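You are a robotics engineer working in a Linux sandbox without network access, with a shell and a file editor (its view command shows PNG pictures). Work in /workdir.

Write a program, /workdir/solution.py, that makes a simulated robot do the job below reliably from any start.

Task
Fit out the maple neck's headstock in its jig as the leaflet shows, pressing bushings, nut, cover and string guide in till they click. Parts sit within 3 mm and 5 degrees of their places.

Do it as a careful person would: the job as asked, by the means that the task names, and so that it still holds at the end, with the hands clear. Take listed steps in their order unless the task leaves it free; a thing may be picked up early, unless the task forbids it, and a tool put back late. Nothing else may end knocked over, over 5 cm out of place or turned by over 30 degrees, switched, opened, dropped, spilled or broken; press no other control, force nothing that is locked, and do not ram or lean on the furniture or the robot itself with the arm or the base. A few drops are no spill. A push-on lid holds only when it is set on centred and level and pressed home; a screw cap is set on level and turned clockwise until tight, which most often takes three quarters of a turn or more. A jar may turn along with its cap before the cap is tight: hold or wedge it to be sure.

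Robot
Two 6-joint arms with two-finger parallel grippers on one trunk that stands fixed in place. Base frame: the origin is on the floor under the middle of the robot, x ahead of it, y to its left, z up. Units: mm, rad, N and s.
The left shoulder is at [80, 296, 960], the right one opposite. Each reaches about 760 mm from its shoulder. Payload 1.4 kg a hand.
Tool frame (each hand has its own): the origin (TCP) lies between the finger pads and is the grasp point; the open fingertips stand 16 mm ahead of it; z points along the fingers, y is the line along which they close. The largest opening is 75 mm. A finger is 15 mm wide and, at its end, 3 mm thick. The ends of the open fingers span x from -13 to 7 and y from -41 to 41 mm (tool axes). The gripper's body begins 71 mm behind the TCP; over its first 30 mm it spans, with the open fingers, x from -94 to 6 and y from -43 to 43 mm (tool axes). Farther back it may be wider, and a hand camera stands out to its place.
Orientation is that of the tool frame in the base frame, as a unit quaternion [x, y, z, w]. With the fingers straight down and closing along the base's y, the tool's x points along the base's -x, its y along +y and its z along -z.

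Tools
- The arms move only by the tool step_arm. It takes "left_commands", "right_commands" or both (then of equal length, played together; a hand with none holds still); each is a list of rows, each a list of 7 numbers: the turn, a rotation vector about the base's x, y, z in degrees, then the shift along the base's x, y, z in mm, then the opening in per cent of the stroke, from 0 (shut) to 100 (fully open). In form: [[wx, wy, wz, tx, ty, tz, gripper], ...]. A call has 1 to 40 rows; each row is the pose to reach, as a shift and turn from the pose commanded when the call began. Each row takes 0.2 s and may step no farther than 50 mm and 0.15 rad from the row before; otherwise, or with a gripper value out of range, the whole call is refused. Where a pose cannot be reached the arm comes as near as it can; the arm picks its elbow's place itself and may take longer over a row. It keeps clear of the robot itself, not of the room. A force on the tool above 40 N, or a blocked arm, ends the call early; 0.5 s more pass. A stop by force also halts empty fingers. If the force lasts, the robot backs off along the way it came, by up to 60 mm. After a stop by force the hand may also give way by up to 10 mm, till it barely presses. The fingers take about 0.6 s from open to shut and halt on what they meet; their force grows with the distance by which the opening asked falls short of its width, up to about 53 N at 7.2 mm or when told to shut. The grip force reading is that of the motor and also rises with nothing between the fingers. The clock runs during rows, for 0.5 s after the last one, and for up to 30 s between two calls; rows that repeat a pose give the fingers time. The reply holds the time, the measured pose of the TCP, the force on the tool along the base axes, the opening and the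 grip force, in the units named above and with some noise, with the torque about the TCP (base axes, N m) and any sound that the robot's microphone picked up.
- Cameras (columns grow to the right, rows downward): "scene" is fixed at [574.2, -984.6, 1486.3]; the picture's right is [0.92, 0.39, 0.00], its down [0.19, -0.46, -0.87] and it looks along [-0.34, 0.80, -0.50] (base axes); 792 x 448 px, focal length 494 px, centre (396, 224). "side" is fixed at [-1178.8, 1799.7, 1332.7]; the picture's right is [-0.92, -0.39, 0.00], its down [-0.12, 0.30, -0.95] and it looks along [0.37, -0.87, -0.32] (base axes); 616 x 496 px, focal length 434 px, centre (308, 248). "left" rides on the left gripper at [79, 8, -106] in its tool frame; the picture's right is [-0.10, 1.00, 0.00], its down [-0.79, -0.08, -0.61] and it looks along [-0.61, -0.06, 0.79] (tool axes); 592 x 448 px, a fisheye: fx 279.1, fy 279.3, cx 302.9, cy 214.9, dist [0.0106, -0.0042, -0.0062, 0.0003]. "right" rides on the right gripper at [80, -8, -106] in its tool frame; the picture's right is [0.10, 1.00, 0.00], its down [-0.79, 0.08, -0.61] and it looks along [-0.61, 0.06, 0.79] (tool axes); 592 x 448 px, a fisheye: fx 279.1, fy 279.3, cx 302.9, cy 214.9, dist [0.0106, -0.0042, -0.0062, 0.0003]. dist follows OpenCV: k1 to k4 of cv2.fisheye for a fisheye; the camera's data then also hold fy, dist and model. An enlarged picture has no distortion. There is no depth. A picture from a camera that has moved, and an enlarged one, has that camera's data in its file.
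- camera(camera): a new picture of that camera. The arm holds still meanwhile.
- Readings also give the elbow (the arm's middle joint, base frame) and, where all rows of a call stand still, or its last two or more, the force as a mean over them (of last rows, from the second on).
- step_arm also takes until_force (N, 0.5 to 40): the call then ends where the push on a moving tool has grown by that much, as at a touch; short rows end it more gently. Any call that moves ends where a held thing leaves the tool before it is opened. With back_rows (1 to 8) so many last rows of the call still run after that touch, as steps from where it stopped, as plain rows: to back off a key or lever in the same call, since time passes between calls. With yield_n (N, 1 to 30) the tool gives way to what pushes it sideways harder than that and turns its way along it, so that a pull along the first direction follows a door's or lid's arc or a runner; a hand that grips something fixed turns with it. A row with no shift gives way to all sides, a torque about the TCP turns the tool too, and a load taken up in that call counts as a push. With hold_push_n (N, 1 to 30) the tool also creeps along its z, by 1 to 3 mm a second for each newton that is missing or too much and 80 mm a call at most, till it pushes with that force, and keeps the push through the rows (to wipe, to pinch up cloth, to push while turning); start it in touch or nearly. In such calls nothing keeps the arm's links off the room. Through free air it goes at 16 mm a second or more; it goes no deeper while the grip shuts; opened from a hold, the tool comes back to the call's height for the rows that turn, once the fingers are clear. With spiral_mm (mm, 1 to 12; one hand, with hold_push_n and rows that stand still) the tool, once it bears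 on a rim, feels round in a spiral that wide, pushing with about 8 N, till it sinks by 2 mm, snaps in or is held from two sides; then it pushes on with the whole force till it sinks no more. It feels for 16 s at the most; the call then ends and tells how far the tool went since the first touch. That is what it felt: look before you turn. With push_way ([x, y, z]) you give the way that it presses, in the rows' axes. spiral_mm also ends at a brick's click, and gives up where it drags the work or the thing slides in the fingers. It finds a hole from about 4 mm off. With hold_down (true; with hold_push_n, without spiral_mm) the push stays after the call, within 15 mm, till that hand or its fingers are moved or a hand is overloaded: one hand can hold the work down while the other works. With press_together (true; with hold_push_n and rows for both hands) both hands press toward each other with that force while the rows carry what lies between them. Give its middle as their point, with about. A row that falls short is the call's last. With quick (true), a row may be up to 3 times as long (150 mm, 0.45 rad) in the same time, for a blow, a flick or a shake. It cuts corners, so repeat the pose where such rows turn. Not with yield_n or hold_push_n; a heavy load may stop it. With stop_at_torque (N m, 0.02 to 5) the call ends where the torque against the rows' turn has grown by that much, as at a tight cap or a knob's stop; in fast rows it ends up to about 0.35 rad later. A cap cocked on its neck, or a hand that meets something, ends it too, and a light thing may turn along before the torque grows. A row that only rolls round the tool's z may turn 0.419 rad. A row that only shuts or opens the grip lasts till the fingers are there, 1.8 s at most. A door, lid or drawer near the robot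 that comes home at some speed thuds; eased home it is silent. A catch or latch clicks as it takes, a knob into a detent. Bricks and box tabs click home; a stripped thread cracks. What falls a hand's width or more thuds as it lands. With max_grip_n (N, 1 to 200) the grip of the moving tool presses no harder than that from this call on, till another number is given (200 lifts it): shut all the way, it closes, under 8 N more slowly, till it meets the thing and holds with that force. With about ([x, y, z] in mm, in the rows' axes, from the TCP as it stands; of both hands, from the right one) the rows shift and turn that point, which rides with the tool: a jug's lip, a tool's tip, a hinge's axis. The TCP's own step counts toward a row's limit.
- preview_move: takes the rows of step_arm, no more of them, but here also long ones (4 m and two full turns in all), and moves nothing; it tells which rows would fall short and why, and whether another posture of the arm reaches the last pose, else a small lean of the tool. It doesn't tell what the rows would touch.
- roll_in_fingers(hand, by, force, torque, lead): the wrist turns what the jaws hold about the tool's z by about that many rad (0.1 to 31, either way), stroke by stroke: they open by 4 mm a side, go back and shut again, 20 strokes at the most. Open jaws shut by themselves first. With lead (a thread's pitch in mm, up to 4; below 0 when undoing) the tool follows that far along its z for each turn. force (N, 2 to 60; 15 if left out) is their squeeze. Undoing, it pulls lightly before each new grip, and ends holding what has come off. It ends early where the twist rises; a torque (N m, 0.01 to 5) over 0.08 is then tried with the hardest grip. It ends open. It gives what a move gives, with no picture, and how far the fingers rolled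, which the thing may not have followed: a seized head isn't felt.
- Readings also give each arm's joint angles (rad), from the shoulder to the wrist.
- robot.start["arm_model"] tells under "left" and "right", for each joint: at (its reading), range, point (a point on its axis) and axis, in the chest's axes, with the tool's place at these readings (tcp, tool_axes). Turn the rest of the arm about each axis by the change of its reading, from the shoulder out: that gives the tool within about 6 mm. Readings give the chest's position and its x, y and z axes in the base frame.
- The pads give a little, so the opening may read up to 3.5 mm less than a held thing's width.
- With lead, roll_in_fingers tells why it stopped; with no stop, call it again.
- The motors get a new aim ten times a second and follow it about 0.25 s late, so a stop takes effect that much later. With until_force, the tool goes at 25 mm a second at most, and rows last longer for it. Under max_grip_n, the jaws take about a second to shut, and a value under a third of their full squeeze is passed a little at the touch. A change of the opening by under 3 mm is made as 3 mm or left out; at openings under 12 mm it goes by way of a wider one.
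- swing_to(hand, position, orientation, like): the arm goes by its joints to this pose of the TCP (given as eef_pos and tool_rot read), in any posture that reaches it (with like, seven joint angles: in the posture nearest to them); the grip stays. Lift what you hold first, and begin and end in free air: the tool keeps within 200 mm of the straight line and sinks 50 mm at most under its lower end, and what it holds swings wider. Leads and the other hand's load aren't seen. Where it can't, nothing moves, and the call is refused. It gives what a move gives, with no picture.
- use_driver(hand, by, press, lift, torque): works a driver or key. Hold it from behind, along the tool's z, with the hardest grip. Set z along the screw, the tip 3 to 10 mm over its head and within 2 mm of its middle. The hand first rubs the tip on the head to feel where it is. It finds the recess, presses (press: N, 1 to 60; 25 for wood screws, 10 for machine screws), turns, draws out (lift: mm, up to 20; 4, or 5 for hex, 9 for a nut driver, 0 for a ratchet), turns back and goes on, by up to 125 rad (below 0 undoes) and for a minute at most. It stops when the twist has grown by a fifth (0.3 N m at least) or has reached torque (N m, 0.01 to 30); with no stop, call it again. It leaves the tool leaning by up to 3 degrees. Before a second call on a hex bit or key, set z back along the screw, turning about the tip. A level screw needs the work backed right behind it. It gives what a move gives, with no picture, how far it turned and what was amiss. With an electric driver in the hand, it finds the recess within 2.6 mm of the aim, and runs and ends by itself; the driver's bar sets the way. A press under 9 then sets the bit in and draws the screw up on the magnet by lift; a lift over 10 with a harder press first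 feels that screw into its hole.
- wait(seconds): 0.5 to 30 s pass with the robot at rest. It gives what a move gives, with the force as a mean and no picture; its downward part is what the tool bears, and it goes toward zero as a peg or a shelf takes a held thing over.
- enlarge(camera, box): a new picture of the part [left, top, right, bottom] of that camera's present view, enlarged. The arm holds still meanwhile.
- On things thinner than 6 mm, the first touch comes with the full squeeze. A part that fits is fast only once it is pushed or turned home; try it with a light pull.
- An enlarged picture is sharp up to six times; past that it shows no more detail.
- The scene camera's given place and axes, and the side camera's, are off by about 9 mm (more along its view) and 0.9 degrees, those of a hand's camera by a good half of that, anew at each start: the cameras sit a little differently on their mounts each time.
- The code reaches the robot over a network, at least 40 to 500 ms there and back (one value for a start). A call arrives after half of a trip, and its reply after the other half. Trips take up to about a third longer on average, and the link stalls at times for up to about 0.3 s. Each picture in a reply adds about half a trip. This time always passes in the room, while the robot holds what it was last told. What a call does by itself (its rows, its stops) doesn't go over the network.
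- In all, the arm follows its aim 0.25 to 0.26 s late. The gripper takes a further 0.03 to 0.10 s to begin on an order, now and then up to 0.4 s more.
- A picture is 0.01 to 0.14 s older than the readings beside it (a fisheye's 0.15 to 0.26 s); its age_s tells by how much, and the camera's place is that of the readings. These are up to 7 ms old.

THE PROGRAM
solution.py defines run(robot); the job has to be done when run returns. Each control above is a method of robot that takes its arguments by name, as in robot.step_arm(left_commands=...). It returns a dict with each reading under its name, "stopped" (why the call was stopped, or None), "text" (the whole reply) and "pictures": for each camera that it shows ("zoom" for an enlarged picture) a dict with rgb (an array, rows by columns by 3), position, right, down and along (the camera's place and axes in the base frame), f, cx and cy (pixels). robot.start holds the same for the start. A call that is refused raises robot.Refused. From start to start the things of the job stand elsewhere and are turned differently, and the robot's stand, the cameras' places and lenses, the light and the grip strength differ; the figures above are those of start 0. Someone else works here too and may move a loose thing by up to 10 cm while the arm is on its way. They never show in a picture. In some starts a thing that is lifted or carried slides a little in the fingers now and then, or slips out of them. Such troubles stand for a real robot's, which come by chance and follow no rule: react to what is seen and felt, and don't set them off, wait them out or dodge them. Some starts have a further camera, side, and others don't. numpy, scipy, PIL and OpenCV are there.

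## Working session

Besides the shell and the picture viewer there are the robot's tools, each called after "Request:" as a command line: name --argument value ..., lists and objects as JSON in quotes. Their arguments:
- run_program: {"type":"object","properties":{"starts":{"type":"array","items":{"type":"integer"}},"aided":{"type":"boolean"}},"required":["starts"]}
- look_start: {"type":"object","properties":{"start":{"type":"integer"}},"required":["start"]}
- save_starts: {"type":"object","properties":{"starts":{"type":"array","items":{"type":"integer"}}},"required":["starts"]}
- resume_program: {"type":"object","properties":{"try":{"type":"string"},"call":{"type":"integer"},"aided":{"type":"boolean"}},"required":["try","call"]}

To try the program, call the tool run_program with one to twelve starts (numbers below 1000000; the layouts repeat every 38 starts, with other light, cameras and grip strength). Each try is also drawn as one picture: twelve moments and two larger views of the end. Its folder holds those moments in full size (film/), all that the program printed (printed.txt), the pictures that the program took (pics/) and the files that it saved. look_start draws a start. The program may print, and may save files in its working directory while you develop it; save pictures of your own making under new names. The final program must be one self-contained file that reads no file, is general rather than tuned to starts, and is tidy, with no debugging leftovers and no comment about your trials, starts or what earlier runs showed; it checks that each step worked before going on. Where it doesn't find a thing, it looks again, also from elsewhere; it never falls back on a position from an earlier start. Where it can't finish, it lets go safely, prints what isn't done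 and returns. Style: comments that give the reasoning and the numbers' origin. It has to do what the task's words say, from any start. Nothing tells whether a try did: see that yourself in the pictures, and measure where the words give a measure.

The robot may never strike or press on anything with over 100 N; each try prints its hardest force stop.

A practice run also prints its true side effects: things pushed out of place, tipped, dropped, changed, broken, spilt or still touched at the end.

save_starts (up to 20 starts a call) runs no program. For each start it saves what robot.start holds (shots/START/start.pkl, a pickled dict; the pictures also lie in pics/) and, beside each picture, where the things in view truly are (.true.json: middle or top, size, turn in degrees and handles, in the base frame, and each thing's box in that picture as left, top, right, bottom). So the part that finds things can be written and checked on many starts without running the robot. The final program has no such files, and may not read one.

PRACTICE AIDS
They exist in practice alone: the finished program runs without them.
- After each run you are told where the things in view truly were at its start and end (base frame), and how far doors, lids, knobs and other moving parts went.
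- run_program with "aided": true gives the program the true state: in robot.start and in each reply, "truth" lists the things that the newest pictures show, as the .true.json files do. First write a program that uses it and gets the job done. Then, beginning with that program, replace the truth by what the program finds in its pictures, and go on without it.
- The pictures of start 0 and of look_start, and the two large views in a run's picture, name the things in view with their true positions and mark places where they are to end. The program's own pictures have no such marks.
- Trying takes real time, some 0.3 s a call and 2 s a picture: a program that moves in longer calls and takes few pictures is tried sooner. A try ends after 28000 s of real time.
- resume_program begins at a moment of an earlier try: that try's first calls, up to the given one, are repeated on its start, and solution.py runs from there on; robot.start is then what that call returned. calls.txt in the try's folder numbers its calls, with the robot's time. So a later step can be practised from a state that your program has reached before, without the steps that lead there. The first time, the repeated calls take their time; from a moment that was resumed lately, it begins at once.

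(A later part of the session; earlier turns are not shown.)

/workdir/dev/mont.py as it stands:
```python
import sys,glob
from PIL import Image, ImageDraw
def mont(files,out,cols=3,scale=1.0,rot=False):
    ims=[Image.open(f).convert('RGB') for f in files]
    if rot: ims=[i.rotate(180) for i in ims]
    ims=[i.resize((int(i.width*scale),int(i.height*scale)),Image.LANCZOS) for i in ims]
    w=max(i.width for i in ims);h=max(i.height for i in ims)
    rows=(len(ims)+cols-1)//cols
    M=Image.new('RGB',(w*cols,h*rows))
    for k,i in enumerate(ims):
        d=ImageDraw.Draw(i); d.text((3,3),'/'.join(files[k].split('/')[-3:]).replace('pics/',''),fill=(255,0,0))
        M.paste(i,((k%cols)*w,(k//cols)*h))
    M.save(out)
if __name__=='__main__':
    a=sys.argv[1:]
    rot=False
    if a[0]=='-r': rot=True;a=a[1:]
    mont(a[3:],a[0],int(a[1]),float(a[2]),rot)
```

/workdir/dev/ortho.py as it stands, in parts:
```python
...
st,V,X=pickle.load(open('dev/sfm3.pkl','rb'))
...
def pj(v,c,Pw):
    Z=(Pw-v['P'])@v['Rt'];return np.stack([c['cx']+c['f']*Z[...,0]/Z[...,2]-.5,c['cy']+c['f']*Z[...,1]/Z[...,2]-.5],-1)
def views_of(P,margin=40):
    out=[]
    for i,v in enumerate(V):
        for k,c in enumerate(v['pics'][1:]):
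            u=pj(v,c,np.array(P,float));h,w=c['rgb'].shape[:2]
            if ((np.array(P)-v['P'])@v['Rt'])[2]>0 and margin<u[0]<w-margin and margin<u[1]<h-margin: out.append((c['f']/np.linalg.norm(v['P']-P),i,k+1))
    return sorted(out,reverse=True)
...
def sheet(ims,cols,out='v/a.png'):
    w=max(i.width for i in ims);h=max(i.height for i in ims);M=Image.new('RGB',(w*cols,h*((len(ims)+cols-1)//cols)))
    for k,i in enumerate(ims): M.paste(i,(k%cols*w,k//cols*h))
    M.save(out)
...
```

```bash
cd /workdir; cat dev/ortho.py dev/meas.py dev/sfm.py; cat dev/arm1.py
```

```text
import sys; sys.path.insert(0,'dev')
from sfm import *
from PIL import Image,ImageDraw
st,V,X=pickle.load(open('dev/sfm3.pkl','rb'))
import os
if os.path.exists('dev/align.pkl'):
    Q,t,s=pickle.load(open('dev/align.pkl','rb'))
    for v in V: v['P']=s*Q@v['P']+t;v['Rt']=Q@v['Rt']
def pj(v,c,Pw):
    Z=(Pw-v['P'])@v['Rt'];return np.stack([c['cx']+c['f']*Z[...,0]/Z[...,2]-.5,c['cy']+c['f']*Z[...,1]/Z[...,2]-.5],-1)
def views_of(P,margin=40):
    out=[]
    for i,v in enumerate(V):
        for k,c in enumerate(v['pics'][1:]):
            u=pj(v,c,np.array(P,float));h,w=c['rgb'].shape[:2]
            if ((np.array(P)-v['P'])@v['Rt'])[2]>0 and margin<u[0]<w-margin and margin<u[1]<h-margin: out.append((c['f']/np.linalg.norm(v['P']-P),i,k+1))
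    return sorted(out,reverse=True)
def ortho(i,k,P,hx,hy,s,grid=10,axes=((1,0,0),(0,1,0))):
    v=V[i];c=v['pics'][k]
    xs=np.arange(-hx,hx,1/s);ys=np.arange(-hy,hy,1/s)
    G=np.array(P)+xs[:,None,None]*np.array(axes[0])+ys[None,:,None]*np.array(axes[1])
    u=pj(v,c,G).astype('f4');im=Image.fromarray(cv2.remap(c['rgb'],u[...,0],u[...,1],cv2.INTER_CUBIC));d=ImageDraw.Draw(im)
    a0,a1=np.dot(P,axes[0]),np.dot(P,axes[1])
    for x in np.arange(np.ceil((a0-hx)/grid)*grid,a0+hx,grid):
        d.text((0,(x-a0+hx)*s),'%d'%x,fill='red')
        for y in np.arange(np.ceil((a1-hy)/grid)*grid,a1+hy,grid):
            uu,vv=(y-a1+hy)*s,(x-a0+hx)*s;d.line([uu-2,vv,uu+2,vv],fill='blue');d.line([uu,vv-2,uu,vv+2],fill='blue')
    for y in np.arange(np.ceil((a1-hy)/grid)*grid,a1+hy,grid): d.text(((y-a1+hy)*s,0),'%d'%y,fill='red')
    d.text((30,15),'view %d/%d cam %s'%(i,k,(v['P']-P).round()),fill='red')
    return im
def sheet(ims,cols,out='v/a.png'):
    w=max(i.width for i in ims);h=max(i.height for i in ims);M=Image.new('RGB',(w*cols,h*((len(ims)+cols-1)//cols)))
    for k,i in enumerate(ims): M.paste(i,(k%cols*w,k//cols*h))
    M.save(out)
if __name__=='__main__':
    sheet([ortho(0,1,[512,-255,761],50,80,5.5),ortho(10,1,[300,-250,754],50,80,5.5),ortho(16,1,[300,-170,754],50,80,5.5),ortho(30,1,[512,290,770],50,80,5.5)],2)
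import sys; sys.path.insert(0,'dev')
from ortho import *
from scipy.ndimage import map_coordinates
np.set_printoptions(precision=2,suppress=True,linewidth=170)
def seg(a,b,n=12,m=0.12):
    a,b=np.array(a,float),np.array(b,float);t=np.linspace(m,1-m,n)[:,None]
    return np.c_[a+(b-a)*t,np.tile((b-a)/np.linalg.norm(b-a),(n,1))]
def rect(c,w,l,n=8,m=0.15):
    x,y,z=c;P=[(x-w/2,y-l/2,z),(x+w/2,y-l/2,z),(x+w/2,y+l/2,z),(x-w/2,y+l/2,z)]
    return np.vstack([seg(P[i],P[(i+1)%4],n,m) for i in range(4)])
def circ(c,r,n=24):
    a=np.arange(n)*2*np.pi/n;return np.c_[c[0]+r*np.cos(a),c[1]+r*np.sin(a),np.full(n,c[2]),-np.sin(a),np.cos(a),np.zeros(n)]
def place(E,x,y,yaw,z=0,rx=0,ry=0):
    Q=R.from_euler('xyz',[rx,ry,yaw],degrees=True).as_matrix();return np.c_[E[:,:3]@Q.T+[x,y,z],E[:,3:]@Q.T]
def fit(model,p0,ranges=(1.5,1.0,0.6,0.4,0.3,0.3),minres=2.5,show=None,fixed=(),vis=None):
    names=list(p0);x=np.array([p0[k] for k in names],float)
    f=lambda x:model(type('P',(),dict(zip(names,x))))
    vs=[(i,k) for s,i,k in views_of(f(x)[:,:3].mean(0),-300) if s>minres]
    ims={ik:cv2.GaussianBlur(V[ik[0]]['pics'][ik[1]]['rgb'].astype('f4'),(0,0),0.8) for ik in vs}
    for rg in ranges:
        E=f(x);dE=[(f(x+np.eye(len(x))[j]*1e-3)-E)[:,:3]/1e-3 for j in range(len(x))];Js=[];rs=[];ids=[]
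        for (i,k) in vs:
            v=V[i];c=v['pics'][k];u=pj(v,c,E[:,:3]);t=pj(v,c,E[:,:3]+E[:,3:]*.01)-u;t/=np.linalg.norm(t,axis=1)[:,None];n=np.c_[-t[:,1],t[:,0]]
            sc=c['f']/((E[:,:3]-v['P'])@v['Rt'])[:,2];h,w=c['rgb'].shape[:2]
            ok=(u[:,0]>15)&(u[:,0]<w-15)&(u[:,1]>15)&(u[:,1]<h-15)&(sc>0)
            if vis is not None: ok&=vis(E,v['P'])
            if ok.sum()<3: continue
            N=int(rg*np.median(sc[ok])*2)+3;s=np.arange(-N,N+1)*.5
            prof=sum(cv2.remap(ims[i,k],*np.moveaxis((u[ok,None]+n[ok,None]*s[:,None]+t[ok,None]*o).astype('f4'),-1,0),cv2.INTER_LINEAR) for o in (-2,0,2))/3
            g=np.linalg.norm(prof[:,2:]-prof[:,:-2],axis=2);j=np.clip(g.argmax(1),1,g.shape[1]-2);a=np.arange(len(j))
            d=s[1:-1][j]+.5*np.clip(.5*(g[a,j-1]-g[a,j+1])/(g[a,j-1]-2*g[a,j]+g[a,j+1]-1e-6),-1,1)
            gd=(g.max(1)>3)&(g.argmax(1)==j)
            Jm=np.array([((pj(v,c,E[:,:3]+e*1e-3)-u)*n).sum(1)/1e-3 for e in dE]).T
            Js.append((Jm/sc[:,None])[ok][gd]);rs.append((d/sc[ok])[gd]);ids.append(np.nonzero(ok)[0][gd])
        Jm=np.vstack(Js);r=np.concatenate(rs);dx=np.zeros(len(x))
        pri=np.diag([1e12 if k in fixed else 1e-2 for k in names])
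        for _ in range(10):
            w=1/(1+((r-Jm@dx)/(rg/3))**2);dx=np.linalg.solve(Jm.T@(Jm*w[:,None])+pri,Jm.T@(r*w))
        x=x+dx
    print(len(vs),'views',len(r),'pts med %.3f'%np.median(np.abs(r-Jm@dx)),{k:round(float(v),2) for k,v in zip(names,x)})
    if show:
        E=f(x);out=[]
        vv=[(i,k) for s,i,k in views_of(E[:,:3].mean(0))][:show]
        for i,k in vv:
            im=Image.fromarray(V[i]['pics'][k]['rgb']);d=ImageDraw.Draw(im)
            for u in pj(V[i],V[i]['pics'][k],E[:,:3]): d.point(tuple(u+.5),fill='red');d.point(tuple(u+1),fill='red')
            out.append(im)
        sheet(out,3)
    return dict(zip(names,x))
if __name__=='__main__':
    pl=fit(lambda p:place(np.vstack([rect((sx*p.dx/2,k*p.dy,0),p.w,p.l) for sx in (-1,1) for k in (-1,0,1)]+[rect((0,p.oy,0),p.W,p.L,20,.03)]),p.x,p.y,p.yaw,p.z,p.rx,p.ry),
      dict(x=522.5,y=-266,z=761,yaw=0.5,rx=0,ry=0,dx=42,dy=38,w=22.8,l=18.8,W=79,L=120,oy=0))
    hd=fit(lambda p:place(np.vstack([circ((sx*p.dx/2,k*p.dy,0),p.r) for sx in (-1,1) for k in (-1,0,1)]+[circ((0,p.gy,0),p.gr),rect((0,p.sy,0),p.sw,p.sl)]),p.x,p.y,p.yaw,p.z,p.rx,p.ry),
      dict(x=306.2,y=-260,z=754,yaw=1.4,rx=0,ry=0,dx=42,dy=38,r=5.1,gy=19,gr=2.3,sy=76,sw=8.8,sl=16.6))
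    fit(lambda p:place(np.vstack([rect((sx*p.d,0,0),p.w,p.l,10) for sx in (-1,1)]),p.x,p.y,p.yaw,p.z),dict(x=516,y=283,z=782,yaw=.5,d=35.5,w=8,l=60),ranges=(4,3,2,1.5,1,.5,.3),show=6)
    fit(lambda p:place(rect((0,0,0),p.w,p.l,10),p.x,p.y,p.yaw,p.z),dict(x=513,y=281,z=770,yaw=.5,w=57,l=60),ranges=(2,1.5,1,.5,.3))
import sys; sys.path.insert(0,'dev')
from base import *
import cv2, scipy.sparse as sp, scipy.sparse.linalg as spl
def rays(c,uv):
    uv=np.asarray(uv,float)
    x=(uv[:,0]-c['cx'])/c['f'];y=(uv[:,1]-c['cy'])/c.get('fy',c['f'])
    if 'dist' in c:
        td=np.hypot(x,y);t=td.copy();k=c['dist']
        for _ in range(8): t=td/(1+k[0]*t**2+k[1]*t**4+k[2]*t**6+k[3]*t**8)
        s=np.sin(t)/np.maximum(td,1e-9); d=np.c_[x*s,y*s,np.cos(t)]
    else: d=np.c_[x,y,np.ones(len(x))]
    return d/np.linalg.norm(d,axis=1)[:,None]
def camR(c): return R.from_matrix(np.array([c['right'],c['down'],c['along']]).T).as_matrix()
if __name__=='__main__':
    st,L=pickle.load(open('runs/009_start5/log.pkl','rb'))
    views=[];lastr=None
    for l in L:
        if l['tag']!='pic': lastr=l;continue
        if 'dist' in l['pic']: views.append(dict(h=l['h'],r=l['r'],cp=l['cp'],cR=l['cR'],pics=[]))
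        views[-1]['pics'].append(l['pic'])
    sift=cv2.SIFT_create(nfeatures=1500,contrastThreshold=0.008)
    for v in views:
        D=[];Y=[];W=[]
        for c in v['pics'][1:]:
            g=cv2.cvtColor(c['rgb'],cv2.COLOR_RGB2GRAY)
            g=cv2.GaussianBlur(g,(0,0),0.8)
            kp,de=sift.detectAndCompute(g,None)
            if de is None: continue
            uv=np.array([k.pt for k in kp])-0.25+0.5
            D.append(de);Y.append(rays(c,uv));W.append(np.array([c['f']/max(1,k.size/4) for k in kp]))
        v['de']=np.vstack(D);v['y']=np.vstack(Y);v['w']=np.concatenate(W)
        c=v['pics'][1];v['R']=camR(c);v['p']=np.array(c['position'])
        d=v['y']@v['R'].T; s=(752-v['p'][2])/np.minimum(d[:,2],-1e-3); v['X']=v['p']+d*s[:,None]
        v['de']=np.sqrt(v['de']/v['de'].sum(1,keepdims=True))
    M=[]
    for i,a in enumerate(views):
        for j,b in enumerate(views[:i]):
            dist=np.hypot(a['X'][:,None,0]-b['X'][None,:,0],a['X'][:,None,1]-b['X'][None,:,1])
            ok=dist<45
            if ok.sum()<100: continue
            S=a['de']@b['de'].T; S[~ok]=0
            k=S.argmax(1);best=S.max(1)
            far=np.linalg.norm(b['X'][k][:,None,:2]-b['X'][None,:,:2],axis=2)>1.0
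            sec=(S*far).max(1)
            good=(np.sqrt(np.maximum(2-2*best,0))<0.75*np.sqrt(2-2*sec))&(best>0.88)&(S.argmax(0)[k]==np.arange(len(k)))
            ia=np.nonzero(good)[0];ib=k[ia]
            if len(ia)<12: continue
            pa=a['y'][ia,:2]/a['y'][ia,2:];pb=b['y'][ib,:2]/b['y'][ib,2:]
            E,m=cv2.findEssentialMat(pa,pb,np.eye(3),cv2.RANSAC,0.999,0.002)
            if E is None or m.sum()<10: continue
            m=m.ravel()>0; M.append((i,j,ia[m],ib[m]))
    print(len(views),len(M),sum(len(m[2]) for m in M))
    for v in views: del v['de']
    pickle.dump((st,views,M),open('dev/sfm1.pkl','wb'))
import sys; sys.path.insert(0,'dev')
from sfm import *
from scipy.optimize import least_squares
np.set_printoptions(precision=2,suppress=True,linewidth=170)
st,V,X=pickle.load(open(sys.argv[1] if len(sys.argv)>1 else 'dev/sfm2.pkl','rb'))
for h in ('right','left'):
    K=Kin(st,h);vs=[v for v in V if v['h']==h]
    # nominal mount
    ms=[];mr=[]
    for v in vs:
        Rt=R.from_quat(v['r'][h+'_tool_rot']).as_matrix();ms.append(Rt.T@(v['p']-v['r'][h+'_eef_pos']));mr.append(Rt.T@v['R'])
    mp=np.mean(ms,0);mR=R.from_matrix(mr).mean().as_matrix();print(h,mp,np.std(ms,0))
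    for v in vs:
        Rt=v['R']@mR.T;q0=np.array(v['r'][h+'_joint angles'])[[0,1,3,4,5,6]]
        v['q'],e=K.ik(v['p']-Rt@mp,Rt,q0); v['qc']=K.ik(v['cp'],v['cR'],q0)[0]
        Rtt=v['Rt']@mR.T
        v['qt'],e=K.ik(v['P']-Rtt@mp,Rtt,q0)
        print(v['q'],(v['q']-q0)*1e3,(v['qt']-v['q'])*1e3,v['P']-v['p'],np.degrees(R.from_matrix(v['Rt']@v['R'].T).as_rotvec()))
    def tau(q):
        p,Rm,P,A=K.fk(q,True)
        com=[(P[1]+P[2])/2,(P[2]+P[3])/2,(P[3]+P[4])/2,P[5],(P[5]+p)/2+Rm@[-20,0,-20]];m=[1.2,1.0,.4,.4,.7]
        t=np.zeros(6)
        for k in range(5):
            for j in range(k+2): t[j]+=A[j]@np.cross(com[k]-P[j],[0,0,-9.81*m[k]])/1000
        return t
    for v in vs: v['tau']=tau(v['q'])
    def f(x,mode):
        r=[]
        for v in vs:
            q=v['q']+x[:6]*1e-3
            if mode>0: q=q+x[18:24]*1e-3*v['tau']
            if mode>1: q=q+x[24:30]*1e-3*np.tanh((v['qc']-v['q'])/0.003)
            if mode>2: q=q+x[30:36]*1e-3*np.tanh(v['tau']/0.05)
            p,Rm=K.fk(q);P=p+Rm@(mp+x[6:9]);RR=Rm@R.from_rotvec(x[9:12]*1e-3).as_matrix()@mR
            Q=R.from_rotvec(x[12:15]*1e-3).as_matrix();c=np.array([400,0,750]);P=Q@(P-c)*(1+x[36]*1e-3)+c+x[15:18];RR=Q@RR
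            r.append(np.r_[P-v['P'],R.from_matrix(RR@v['Rt'].T).as_rotvec()*200])
        return np.r_[np.ravel(r),x*0.003]
    for mode in range(4):
        s=least_squares(f,np.zeros(37),args=(mode,));r=s.fun[:-37].reshape(-1,6)
        print(mode,r.std(0),'\n  off',s.x[:6],'mount',s.x[6:12],'world',s.x[12:18],s.x[36],'\n  comp',s.x[18:24],'bl',s.x[24:30],'gbl',s.x[30:36])
```

View /workdir/start0/pics/000_scene.png

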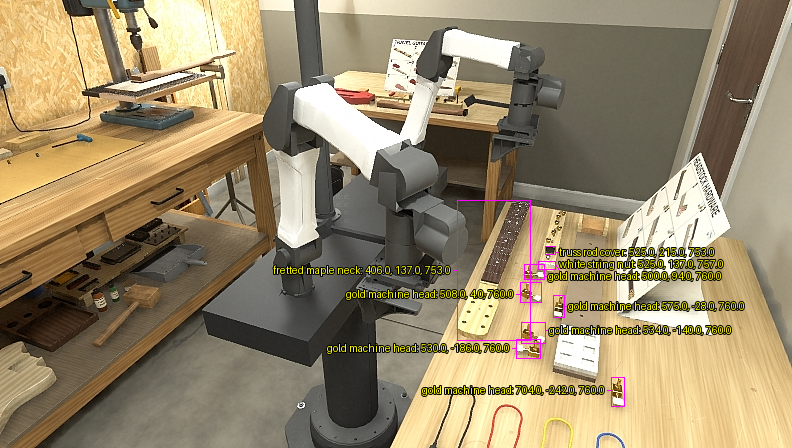

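```bash
cd /workdir; python3 dev/mont.py v/a.png 2 1 start0/pics/000_left.png start0/pics/000_right.png shots/5/pics/000_left.png shots/5/pics/000_right.png; cat dev/tab.py; python3 dev/tab.py | head -100; ls pics shots/0 shots/0/pics
```

```text
import json,glob,pickle,numpy as np
for s in range(20):
    seen={}
    for f in glob.glob(f'shots/{s}/pics/*.true.json'):
        for t in json.load(open(f))['things']:
            seen[(t['name'],tuple(t['centre']))]=t
    st=pickle.load(open(f'shots/{s}/start.pkl','rb'))
    print('==',s,'L',st['left_eef_pos'],'R',st['right_eef_pos'],'scene',st['pictures']['scene']['position'],list(st['pictures']))
    by={}
    for (n,c),t in seen.items(): by.setdefault(n,[]).append(t)
    for n,l in by.items():
        print('  ',n[-12:],l[0]['size'],' '.join('(%d,%d,%d|%d%s)'%(*t['centre'],t['yaw'],'' if not t['tilt'] else ' T%d'%t['tilt']) for t in l))
== 0 L [347.3, 240.8, 1007.5] R [291.6, -410.6, 969.8] scene [ 574.2 -984.6 1486.3] ['scene', 'right', 'left', 'side']
   d maple neck [646.0, 72.0, 27.0] (406,137,753|-90)
   machine head [18.0, 48.0, 40.0] (500,94,760|-75) (508,4,760|-113) (575,-28,760|179) (534,-140,760|-105) (704,-242,760|-175) (530,-186,760|97)
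   gold bushing [14.0, 14.0, 11.0] (537,444,757|-85) (525,413,757|-90) (525,376,757|-90) (535,343,757|-84) (523,311,757|-77) (514,262,757|-92)
   ss rod cover [30.0, 24.0, 11.0] (525,215,753|-90)
   string guide [12.0, 12.0, 19.0] (525,173,753|-90)
   e string nut [6.0, 43.0, 11.0] (525,137,757|-90)
== 1 L [310.2, 131.0, 971.8] R [299.0, -147.8, 971.3] scene [-1274.6 -1134.3  2064.6] ['scene', 'right', 'left', 'side']
   d maple neck [646.0, 72.0, 27.0] (375,-33,753|-88)
   machine head [18.0, 48.0, 40.0] (459,-73,760|143) (493,-153,760|-99) (466,-207,760|-97) (499,-258,760|-122) (639,-431,760|34) (481,-359,760|-99)
   gold bushing [14.0, 14.0, 11.0] (465,310,757|-96) (464,259,757|-92) (483,220,757|16) (475,189,757|-90) (463,145,757|-84) (475,115,757|-90)
   ss rod cover [30.0, 24.0, 11.0] (475,65,753|-90)
   string guide [12.0, 12.0, 19.0] (475,23,753|-90)
== 2 L [254.0, 468.7, 1008.7] R [268.8, -453.7, 1004.1] scene [-1374.5 -1126.7  1922.6] ['scene', 'right', 'left', 'side']
   d maple neck [646.0, 72.0, 27.0] (417,-57,753|-92)
   machine head [18.0, 48.0, 40.0] (565,137,760|175) (543,-101,760|167) (512,-13,760|-131) (555,-394,760|-144) (543,-184,760|16) (536,-269,760|109)
   gold bushing [14.0, 14.0, 11.0] (511,359,757|-85) (531,308,757|-77) (526,269,757|-88) (525,239,757|-90) (535,207,757|-81) (528,157,757|-87)
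   ss rod cover [30.0, 24.0, 11.0] (525,115,753|-90)
   string guide [12.0, 12.0, 19.0] (525,73,753|-90)
   e string nut [6.0, 43.0, 11.0] (525,37,757|-90)
== 3 L [261.9, 463.8, 969.0] R [309.7, -124.2, 972.3] scene [ 871.8  427.2 2165.1] ['scene', 'right', 'left', 'side']
   d maple neck [646.0, 72.0, 27.0] (415,17,753|-91)
   machine head [18.0, 48.0, 40.0] (540,-34,760|-6) (502,-92,760|-88) (507,-156,760|-99) (531,-198,760|-89) (550,-254,760|-53) (515,-380,760|90)
   gold bushing [14.0, 14.0, 11.0] (512,362,757|-92) (523,326,757|-98) (530,295,757|-95) (525,239,757|-89) (514,202,757|-96) (533,168,757|-83)
   ss rod cover [30.0, 24.0, 11.0] (525,115,753|-90)
   string guide [12.0, 12.0, 19.0] (525,73,753|-90)
   e string nut [6.0, 43.0, 11.0] (525,37,757|-90)
== 4 L [295.9, 150.9, 970.6] R [268.7, -57.1, 971.9] scene [ 675.  1060.4 2096.7] ['scene', 'right', 'left', 'side']
   d maple neck [646.0, 72.0, 27.0] (380,52,753|-90)
   machine head [18.0, 48.0, 40.0] (493,11,760|142) (469,-43,760|-100) (463,-97,760|-88) (312,-87,760|175) (419,-328,760|145) (474,-198,760|96)
   gold bushing [14.0, 14.0, 11.0] (483,404,757|-85) (476,371,757|-101) (483,320,757|-92) (475,289,757|-90) (487,255,757|-93) (475,215,757|-90)
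   ss rod cover [30.0, 24.0, 11.0] (475,165,753|-90)
   string guide [12.0, 12.0, 19.0] (475,123,753|-90)
   e string nut [6.0, 43.0, 11.0] (475,87,757|-90)
== 5 L [302.3, 141.5, 972.0] R [306.4, -129.1, 971.7] scene [-1016.2 -1223.9  2065.6] ['scene', 'right', 'left', 'side']
   d maple neck [646.0, 72.0, 27.0] (307,2,753|-90)
   machine head [18.0, 48.0, 40.0] (445,-334,760|-18) (453,-18,760|96) (395,-259,760|-86) (392,-187,760|165) (401,-122,760|-62) (469,-120,760|-167)
   gold bushing [14.0, 14.0, 11.0] (430,362,757|-78) (430,326,757|-86) (418,292,757|-94) (418,246,757|-94) (419,209,757|-96) (415,155,757|-96)
   ss rod cover [30.0, 24.0, 11.0] (425,115,753|-90)
   string guide [12.0, 12.0, 19.0] (425,73,753|-90)
   e string nut [6.0, 43.0, 11.0] (425,37,757|-90)
== 6 L [243.6, 478.7, 1019.0] R [251.3, -103.5, 1018.7] scene [ 676.2 1152.9 2080.1] ['scene', 'right', 'left', 'side']
   d maple neck [646.0, 72.0, 27.0] (424,-28,753|-93)
   machine head [18.0, 48.0, 40.0] (522,28,760|149) (536,-42,760|-130) (535,-105,760|-87) (522,-143,760|-82) (605,-316,760|-76) (535,-246,760|132)
   gold bushing [14.0, 14.0, 11.0] (517,399,757|-92) (511,366,757|-92) (532,325,757|-93) (525,289,757|-90) (525,252,757|-90) (513,219,757|-86)
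   ss rod cover [30.0, 24.0, 11.0] (525,165,753|-90)
   e string nut [6.0, 43.0, 11.0] (525,87,757|-90)
== 7 L [264.8, 462.1, 970.0] R [298.5, -149.1, 1014.4] scene [ 766.2  786.4 2171.8] ['scene', 'right', 'left', 'side']
   d maple neck [646.0, 72.0, 27.0] (356,-10,753|-90)
   machine head [18.0, 48.0, 40.0] (440,-75,760|11) (441,4,760|75) (433,-139,760|-82) (464,-190,760|115) (460,-272,760|10) (528,-369,760|-35)
   gold bushing [14.0, 14.0, 11.0] (465,355,757|-84) (469,321,757|-104) (466,274,757|-90) (475,239,757|-90) (487,208,757|-89) (481,157,757|-86)
   ss rod cover [30.0, 24.0, 11.0] (475,115,753|-90)
   string guide [12.0, 12.0, 19.0] (475,73,753|-90)
   e string nut [6.0, 43.0, 11.0] (475,37,757|-90)
== 8 L [265.8, 59.4, 972.5] R [287.0, -171.3, 1031.8] scene [ 688.4  153.8 2196.6] ['scene', 'right', 'left', 'side']
   d maple neck [646.0, 72.0, 27.0] (273,-46,753|-90)
   machine head [18.0, 48.0, 40.0] (366,-180,760|-64) (350,-118,760|-170) (296,-419,760|89) (363,-255,760|-81) (373,-324,760|-87) (515,-427,760|115)
   gold bushing [14.0, 14.0, 11.0] (385,303,757|-98) (364,261,757|-93) (375,226,757|-90) (363,193,757|-85) (383,149,757|-78) (375,115,757|-90)
   ss rod cover [30.0, 24.0, 11.0] (375,65,753|-90)
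   string guide [12.0, 12.0, 19.0] (375,23,753|-90)
   e string nut [6.0, 43.0, 11.0] (375,-13,757|-90)
== 9 L [318.1, 107.4, 971.4] R [309.8, -124.3, 972.1] scene [ 733.8 1014.7 1978.9] ['scene', 'right', 'left', 'side']
   d maple neck [646.0, 72.0, 27.0] (277,29,753|-88)
   machine head [18.0, 48.0, 40.0] (418,-6,760|-169) (376,-95,760|-123) (293,-360,760|155) (377,-235,760|-93) (411,-396,760|-70) (385,-335,760|15)
   gold bushing [14.0, 14.0, 11.0] (383,350,757|-97) (361,309,757|-91) (375,276,757|-90) (367,234,757|-86) (367,200,757|-91) (375,165,757|-90)
   ss rod cover [30.0, 24.0, 11.0] (375,115,753|-90)
   string guide [12.0, 12.0, 19.0] (375,73,753|-90)
   e string nut [6.0, 43.0, 11.0] (375,37,757|-90)
== 10 L [248.8, 475.9, 968.7] R [312.8, -115.7, 991.5] scene [ 844.  1148.2 1885. ] ['scene', 'right', 'left', 'side']
   d maple neck [646.0, 72.0, 27.0] (378,-29,753|-91)
   machine head [18.0, 48.0, 40.0] (512,14,760|-173) (463,9,760|148) (480,-121,760|-121) (479,-189,760|140) (465,-55,760|98) (601,-330,760|-103)
   gold bushing [14.0, 14.0, 11.0] (475,414,757|-94) (488,381,757|-86) (472,339,757|-87) (483,301,757|-82) (469,257,757|-84) (486,220,757|-89)
   ss rod cover [30.0, 24.0, 11.0] (475,165,753|-90)
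   string guide [12.0, 12.0, 19.0] (475,123,753|-90)
   e string nut [6.0, 43.0, 11.0] (475,87,757|-90)
== 11 L [287.9, 421.8, 967.4] R [317.2, -234.3, 1027.6] scene [ 815.5  407.7 2075.5] ['scene', 'right', 'left', 'side']
   d maple neck [646.0, 72.0, 27.0] (317,-125,753|-92)
   machine head [18.0, 48.0, 40.0] (441,-124,760|-30) (395,-211,760|-9) (449,-223,760|-113) (430,-288,760|-102) (421,-505,760|-119) (409,-346,760|-157)
   gold bushing [14.0, 14.0, 11.0] (434,245,757|-94) (425,213,757|-90) (425,176,757|-90) (425,139,757|-90) (419,107,757|-98) (432,68,757|-88)
   ss rod cover [30.0, 24.0, 11.0] (425,15,753|-90)
   string guide [12.0, 12.0, 19.0] (425,-27,753|-90)
   e string nut [6.0, 43.0, 11.0] (425,-66,757|-92)
== 12 L [260.7, 79.7, 1009.8] R [300.0, -147.1, 971.4] scene [ 661.4 1143.2 1974. ] ['scene', 'right', 'left', 'side']
   d maple neck [646.0, 72.0, 27.0] (329,-32,753|-90)
   machine head [18.0, 48.0, 40.0] (441,-13,760|35) (457,-152,760|73) (406,-230,760|166) (434,-373,760|18) (414,-91,760|-73) (441,-283,760|-83)
   gold bushing [14.0, 14.0, 11.0] (431,360,757|-143) (423,323,757|-93) (424,286,757|-84) (425,239,757|-90) (434,196,757|-92) (426,155,757|-90)
   ss rod cover [30.0, 24.0, 11.0] (425,115,753|-90)
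   string guide [12.0, 12.0, 19.0] (425,73,753|-90)
   e string nut [6.0, 43.0, 11.0] (425,37,757|-90)
== 13 L [275.5, 441.7, 969.2] R [295.2, -156.8, 1007.7] scene [ 901.7 1134.5 1828. ] ['scene', 'right', 'left', 'side']
   d maple neck [646.0, 72.0, 27.0] (414,-51,753|-89)
   machine head [18.0, 48.0, 40.0] (527,-97,760|174) (500,-150,760|-94) (562,-196,763|-47 T8) (500,-240,760|26) (529,-347,760|-31) (446,-434,760|117)
   gold bushing [14.0, 14.0, 11.0] (516,293,757|-89) (525,263,757|-90) (533,227,757|-98) (525,189,757|-90) (525,152,757|-90) (538,111,757|-93)
   ss rod cover [30.0, 24.0, 11.0] (525,65,753|-90)
   string guide [12.0, 12.0, 19.0] (525,23,753|-90)
   e string nut [6.0, 43.0, 11.0] (525,-13,757|-90)
== 14 L [342.0, 195.8, 971.0] R [266.2, -451.2, 968.5] scene [ -352.5 -1491.1  1907.8] ['scene', 'right', 'left', 'side']
   d maple neck [646.0, 72.0, 27.0] (434,33,753|-91)
   machine head [18.0, 48.0, 40.0] (524,-58,760|-109) (554,-156,760|-178) (536,-5,760|-80) (527,-208,760|96) (512,-323,760|-154) (435,-392,760|-151)
   gold bushing [14.0, 14.0, 11.0] (518,356,757|-76) (525,313,757|-88) (529,283,757|-99) (535,246,757|-90) (525,202,757|-90) (517,159,757|-74)
pics:

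shots/0:
pics
start.pkl

shots/0/pics:
000_left.json
000_left.png
000_left.true.json
000_right.json
000_right.png
000_right.true.json
000_scene.json
000_scene.png
000_scene.true.json
000_side.json
000_side.png
000_side.true.json
```

View /workdir/v/a.png

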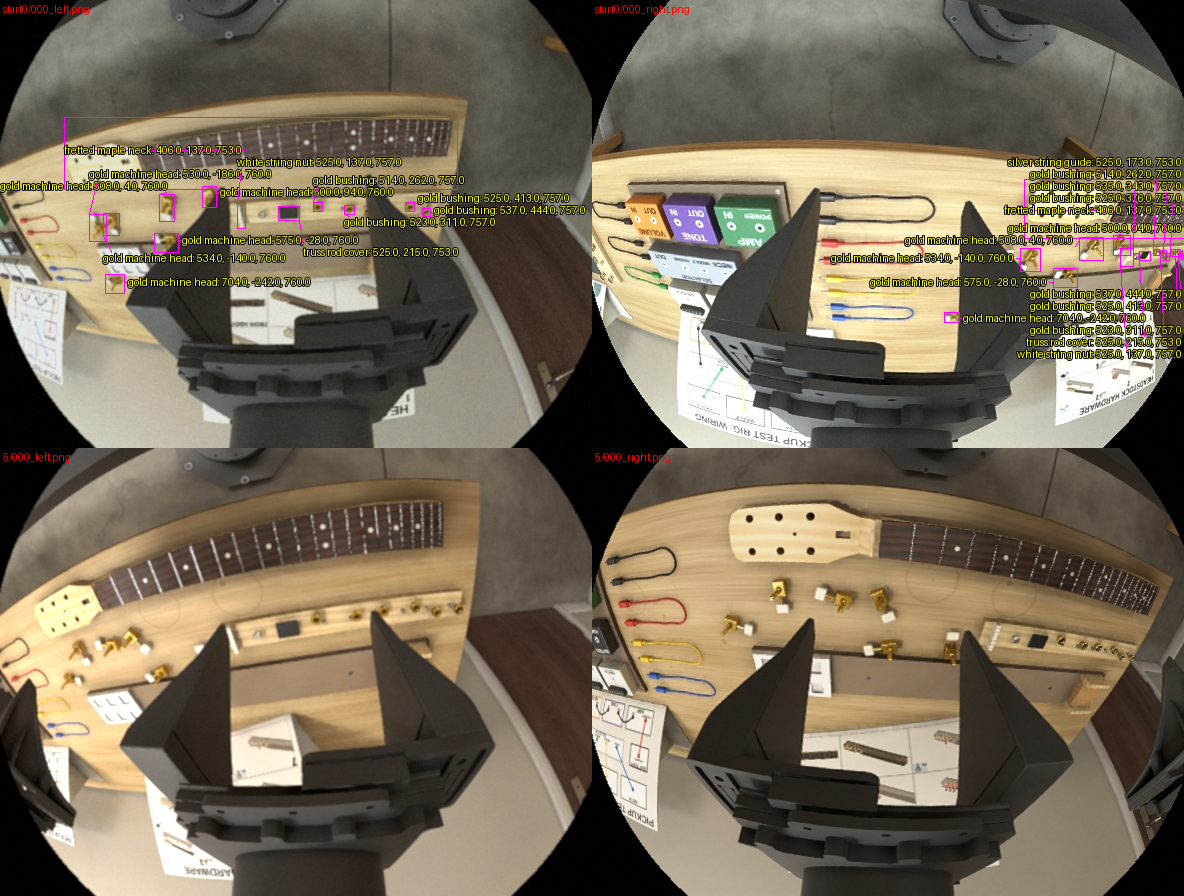

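```bash
cd /workdir; python3 dev/ortho.py; python3 dev/tab.py | tail -42
```

```text
== 14 L [342.0, 195.8, 971.0] R [266.2, -451.2, 968.5] scene [ -352.5 -1491.1  1907.8] ['scene', 'right', 'left', 'side']
   d maple neck [646.0, 72.0, 27.0] (434,33,753|-91)
   machine head [18.0, 48.0, 40.0] (524,-58,760|-109) (554,-156,760|-178) (536,-5,760|-80) (527,-208,760|96) (512,-323,760|-154) (435,-392,760|-151)
   gold bushing [14.0, 14.0, 11.0] (518,356,757|-76) (525,313,757|-88) (529,283,757|-99) (535,246,757|-90) (525,202,757|-90) (517,159,757|-74)
   ss rod cover [30.0, 24.0, 11.0] (525,115,753|-90)
   string guide [12.0, 12.0, 19.0] (525,73,753|-90)
   e string nut [6.0, 43.0, 11.0] (525,37,757|-90)
== 15 L [323.6, 92.2, 971.8] R [286.7, -170.3, 1027.2] scene [   18.3 -1253.3  1341.8] ['scene', 'right', 'left', 'side']
   d maple neck [646.0, 72.0, 27.0] (322,-10,753|-91)
   machine head [18.0, 48.0, 40.0] (412,-43,760|-155) (418,-111,760|-89) (493,-387,760|58) (453,-214,760|-24) (413,-323,760|-88) (347,-393,760|-123)
   gold bushing [14.0, 14.0, 11.0] (425,350,757|-90) (425,313,757|-90) (425,276,757|-104) (425,239,757|-90) (419,196,757|-96) (433,162,757|-96)
   ss rod cover [30.0, 24.0, 11.0] (425,115,753|-90)
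   string guide [12.0, 12.0, 19.0] (425,73,753|-90)
   e string nut [6.0, 43.0, 11.0] (425,37,757|-90)
== 16 L [275.5, 443.6, 995.6] R [342.2, -197.6, 971.2] scene [ 763.   465.2 2108. ] ['scene', 'right', 'left', 'side']
   d maple neck [646.0, 72.0, 27.0] (314,1,753|-89)
   machine head [18.0, 48.0, 40.0] (412,-97,760|-89) (432,-156,760|-90) (429,-240,760|27) (415,-396,760|-105) (412,-312,760|-99) (438,-353,760|-89)
   gold bushing [14.0, 14.0, 11.0] (434,308,757|-94) (431,275,757|-101) (425,226,757|-90) (416,196,757|-92) (431,165,757|-100) (417,119,757|-96)
   ss rod cover [30.0, 24.0, 11.0] (425,65,753|-90)
   string guide [12.0, 12.0, 19.0] (425,23,753|-90)
   e string nut [6.0, 43.0, 11.0] (425,-13,757|-90)
== 17 L [274.2, 451.3, 969.2] R [307.6, -126.8, 1011.8] scene [ -499.9 -1184.7  1737.2] ['scene', 'right', 'left', 'side']
   d maple neck [646.0, 72.0, 27.0] (433,-63,753|-90)
   machine head [18.0, 48.0, 40.0] (532,-236,760|-67) (528,-143,760|123) (370,-122,760|-177) (448,-451,760|-64) (664,-429,760|-55) (551,-362,760|125)
   gold bushing [14.0, 14.0, 11.0] (518,301,757|-88) (523,270,757|-88) (513,239,757|-82) (537,201,757|-92) (525,152,757|-90) (512,108,757|-93)
   ss rod cover [30.0, 24.0, 11.0] (525,65,753|-90)
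   string guide [12.0, 12.0, 19.0] (525,23,753|-90)
   e string nut [6.0, 43.0, 11.0] (525,-13,757|-90)
== 18 L [265.8, 454.5, 1011.8] R [297.4, -150.6, 1007.5] scene [ 336.1 -939.6 1858.9] ['scene', 'right', 'left', 'side']
   d maple neck [646.0, 72.0, 27.0] (382,-55,753|-88)
   machine head [18.0, 48.0, 40.0] (526,-150,764|-157 T11) (468,-126,760|-103) (522,105,760|-2) (474,-236,760|32) (501,-379,760|-7) (368,-440,760|102)
   gold bushing [14.0, 14.0, 11.0] (464,295,757|-82) (467,263,757|-81) (468,232,757|-88) (468,185,757|-85) (463,146,757|-93) (467,103,757|-98)
   ss rod cover [30.0, 24.0, 11.0] (475,65,753|-90)
   string guide [12.0, 12.0, 19.0] (475,23,753|-90)
   e string nut [6.0, 43.0, 11.0] (475,-13,757|-90)
== 19 L [316.4, 104.7, 972.2] R [297.3, -150.2, 971.0] scene [ -264.2 -1156.4  1804.6] ['scene', 'right', 'left', 'side']
   d maple neck [646.0, 72.0, 27.0] (307,-46,753|-90)
   machine head [18.0, 48.0, 40.0] (424,-55,760|-56) (433,-155,760|169) (414,-331,760|149) (308,-428,760|137) (483,-449,760|-75) (407,-223,760|57)
   gold bushing [14.0, 14.0, 11.0] (431,306,757|-85) (435,263,757|-86) (432,230,757|-90) (411,192,757|-92) (413,155,757|-93) (433,104,757|-93)
   ss rod cover [30.0, 24.0, 11.0] (425,65,753|-90)
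   string guide [12.0, 12.0, 19.0] (425,23,753|-90)
   e string nut [6.0, 43.0, 11.0] (425,-13,757|-90)
```

View /workdir/v/a.png

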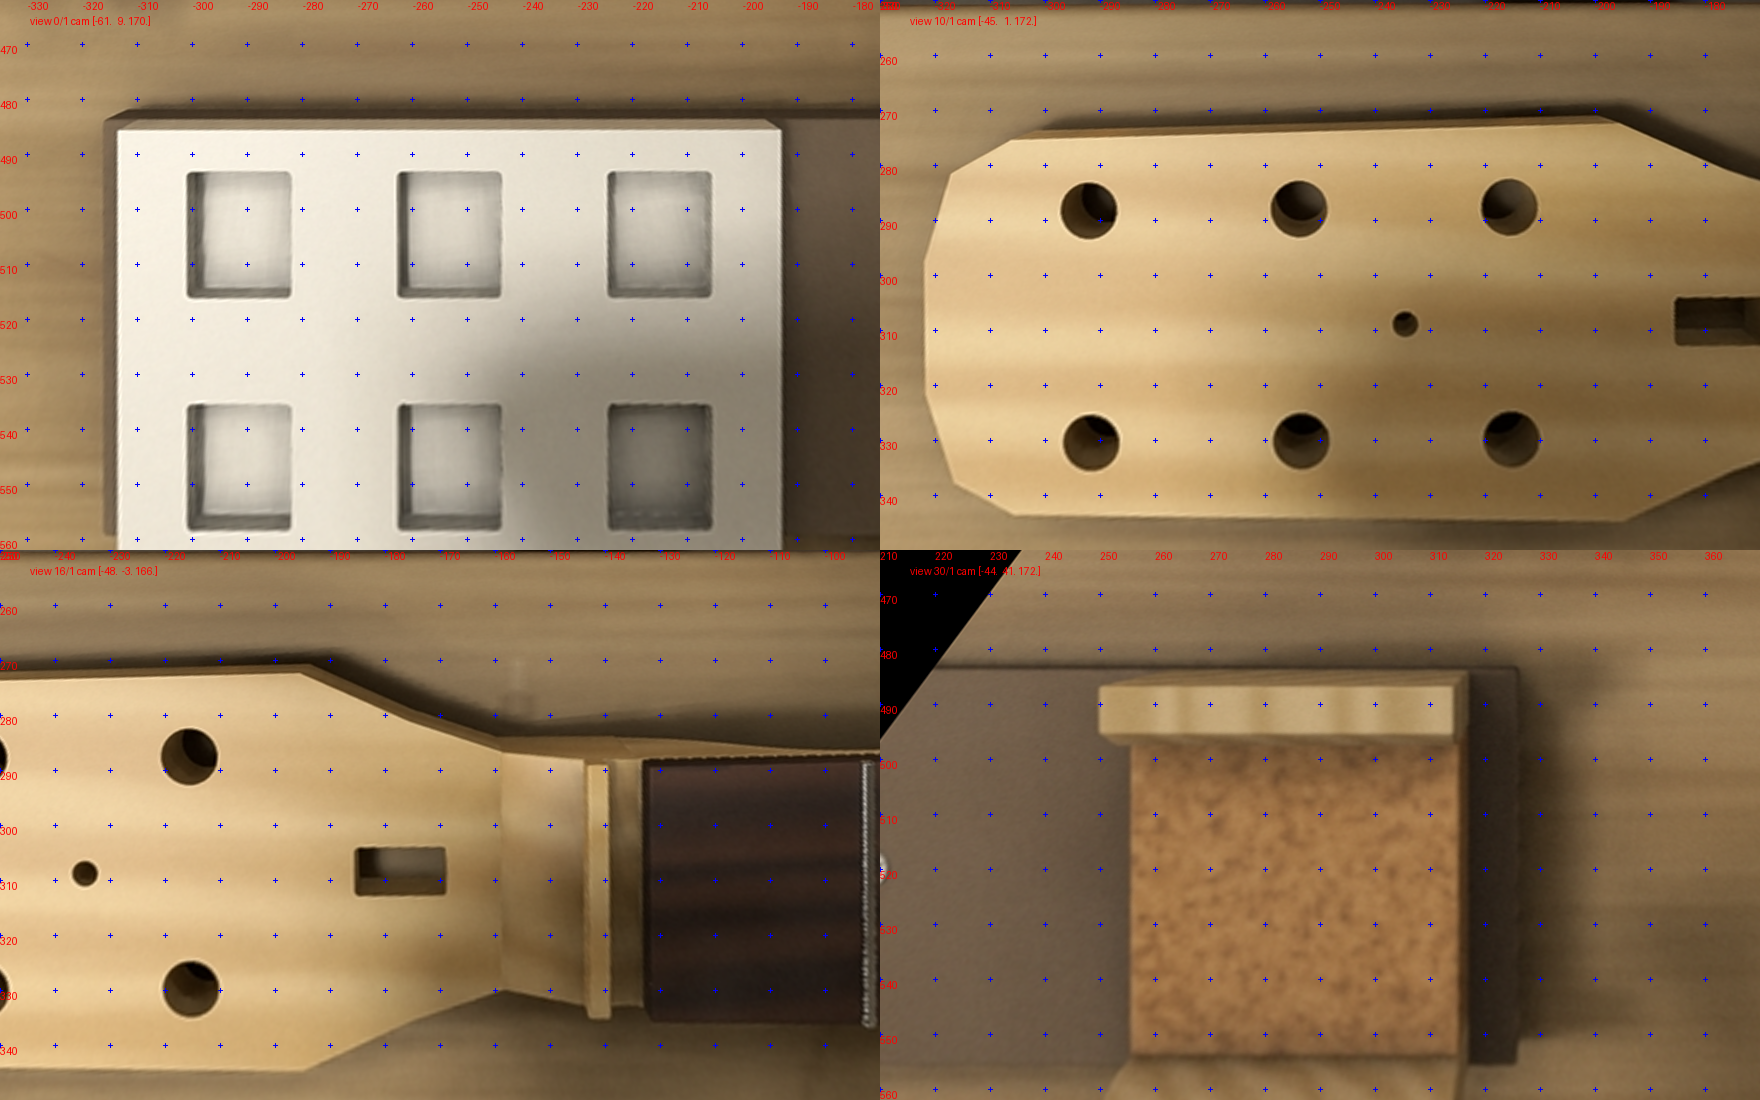

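```bash
cd /workdir; cat > dev/t.py <<'E'
import sys; sys.path.insert(0,'dev')
from ortho import *
def crop(i,k,P,mm,out=440):
    v=V[i];c=v['pics'][k];u=pj(v,c,np.array(P,float));sc=c['f']/np.linalg.norm(v['P']-P);h=mm*sc
    im=Image.fromarray(c['rgb']).transform((out,out),Image.EXTENT,(u[0]-h,u[1]-h,u[0]+h,u[1]+h),Image.BICUBIC)
    ImageDraw.Draw(im).text((2,2),'%d/%d cam %s %.1fpx/mm'%(i,k,(v['P']-P).round(),sc),fill='red');return im
if __name__=='__main__':
    ims=[]
    for P in [(445,-334,760),(395,-259,760),(392,-187,760),(401,-122,760),(469,-120,760),(453,-18,760)]:
        vs=views_of(P,80);print(P,[(round(s,1),i,k) for s,i,k in vs])
        for s,i,k in vs[:2]: ims.append(crop(i,k,P,36))
    sheet(ims,4)
E
python3 dev/t.py
```

```text
(445, -334, 760) [(np.float64(1.4), 26, 1), (np.float64(1.4), 23, 1), (np.float64(1.4), 27, 1), (np.float64(1.4), 11, 1), (np.float64(1.1), 15, 1)]
(395, -259, 760) [(np.float64(2.7), 15, 2), (np.float64(2.0), 20, 1), (np.float64(1.9), 23, 1), (np.float64(1.8), 12, 1), (np.float64(1.7), 10, 1), (np.float64(1.7), 13, 1), (np.float64(1.7), 11, 1), (np.float64(1.6), 16, 1), (np.float64(1.3), 15, 1), (np.float64(1.0), 69, 1)]
(392, -187, 760) [(np.float64(7.0), 22, 2), (np.float64(6.9), 23, 2), (np.float64(6.9), 20, 2), (np.float64(6.9), 21, 2), (np.float64(2.4), 21, 1), (np.float64(2.2), 22, 1), (np.float64(2.2), 23, 1), (np.float64(2.2), 20, 1), (np.float64(1.8), 17, 1), (np.float64(1.8), 16, 1), (np.float64(1.8), 13, 1), (np.float64(1.7), 14, 1), (np.float64(1.7), 10, 1), (np.float64(1.7), 12, 1), (np.float64(1.7), 11, 1), (np.float64(1.2), 15, 1), (np.float64(1.2), 29, 1), (np.float64(1.1), 69, 1)]
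(401, -122, 760) [(np.float64(2.2), 23, 1), (np.float64(2.1), 21, 1), (np.float64(2.0), 20, 1), (np.float64(1.9), 22, 1), (np.float64(1.7), 18, 1), (np.float64(1.7), 16, 1), (np.float64(1.7), 17, 1), (np.float64(1.6), 24, 1), (np.float64(1.5), 65, 1), (np.float64(1.5), 10, 1), (np.float64(1.5), 4, 1), (np.float64(1.5), 11, 1), (np.float64(1.5), 66, 1), (np.float64(1.4), 68, 1), (np.float64(1.4), 28, 1), (np.float64(1.4), 25, 1), (np.float64(1.4), 53, 1), (np.float64(1.2), 29, 1), (np.float64(1.2), 69, 1), (np.float64(1.1), 15, 1), (np.float64(0.9), 64, 1)]
(469, -120, 760) [(np.float64(1.8), 23, 1), (np.float64(1.7), 20, 1), (np.float64(1.7), 21, 1), (np.float64(1.7), 22, 1), (np.float64(1.6), 2, 1), (np.float64(1.5), 24, 1), (np.float64(1.3), 17, 1), (np.float64(1.3), 25, 1), (np.float64(1.2), 66, 1), (np.float64(1.2), 11, 1), (np.float64(1.2), 28, 1), (np.float64(1.2), 54, 1), (np.float64(1.1), 29, 1), (np.float64(1.1), 69, 1), (np.float64(1.0), 49, 1), (np.float64(1.0), 15, 1), (np.float64(0.9), 64, 1)]
(453, -18, 760) [(np.float64(2.0), 52, 1), (np.float64(1.9), 51, 1), (np.float64(1.9), 50, 1), (np.float64(1.7), 53, 1), (np.float64(1.6), 46, 1), (np.float64(1.5), 48, 1), (np.float64(1.5), 68, 1), (np.float64(1.5), 24, 1), (np.float64(1.4), 67, 1), (np.float64(1.4), 66, 1), (np.float64(1.4), 25, 1), (np.float64(1.4), 54, 1), (np.float64(1.3), 49, 1), (np.float64(1.2), 17, 1), (np.float64(1.2), 28, 1), (np.float64(1.2), 61, 1), (np.float64(1.2), 69, 1), (np.float64(1.2), 29, 1), (np.float64(1.0), 64, 1), (np.float64(0.9), 15, 1)]
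```

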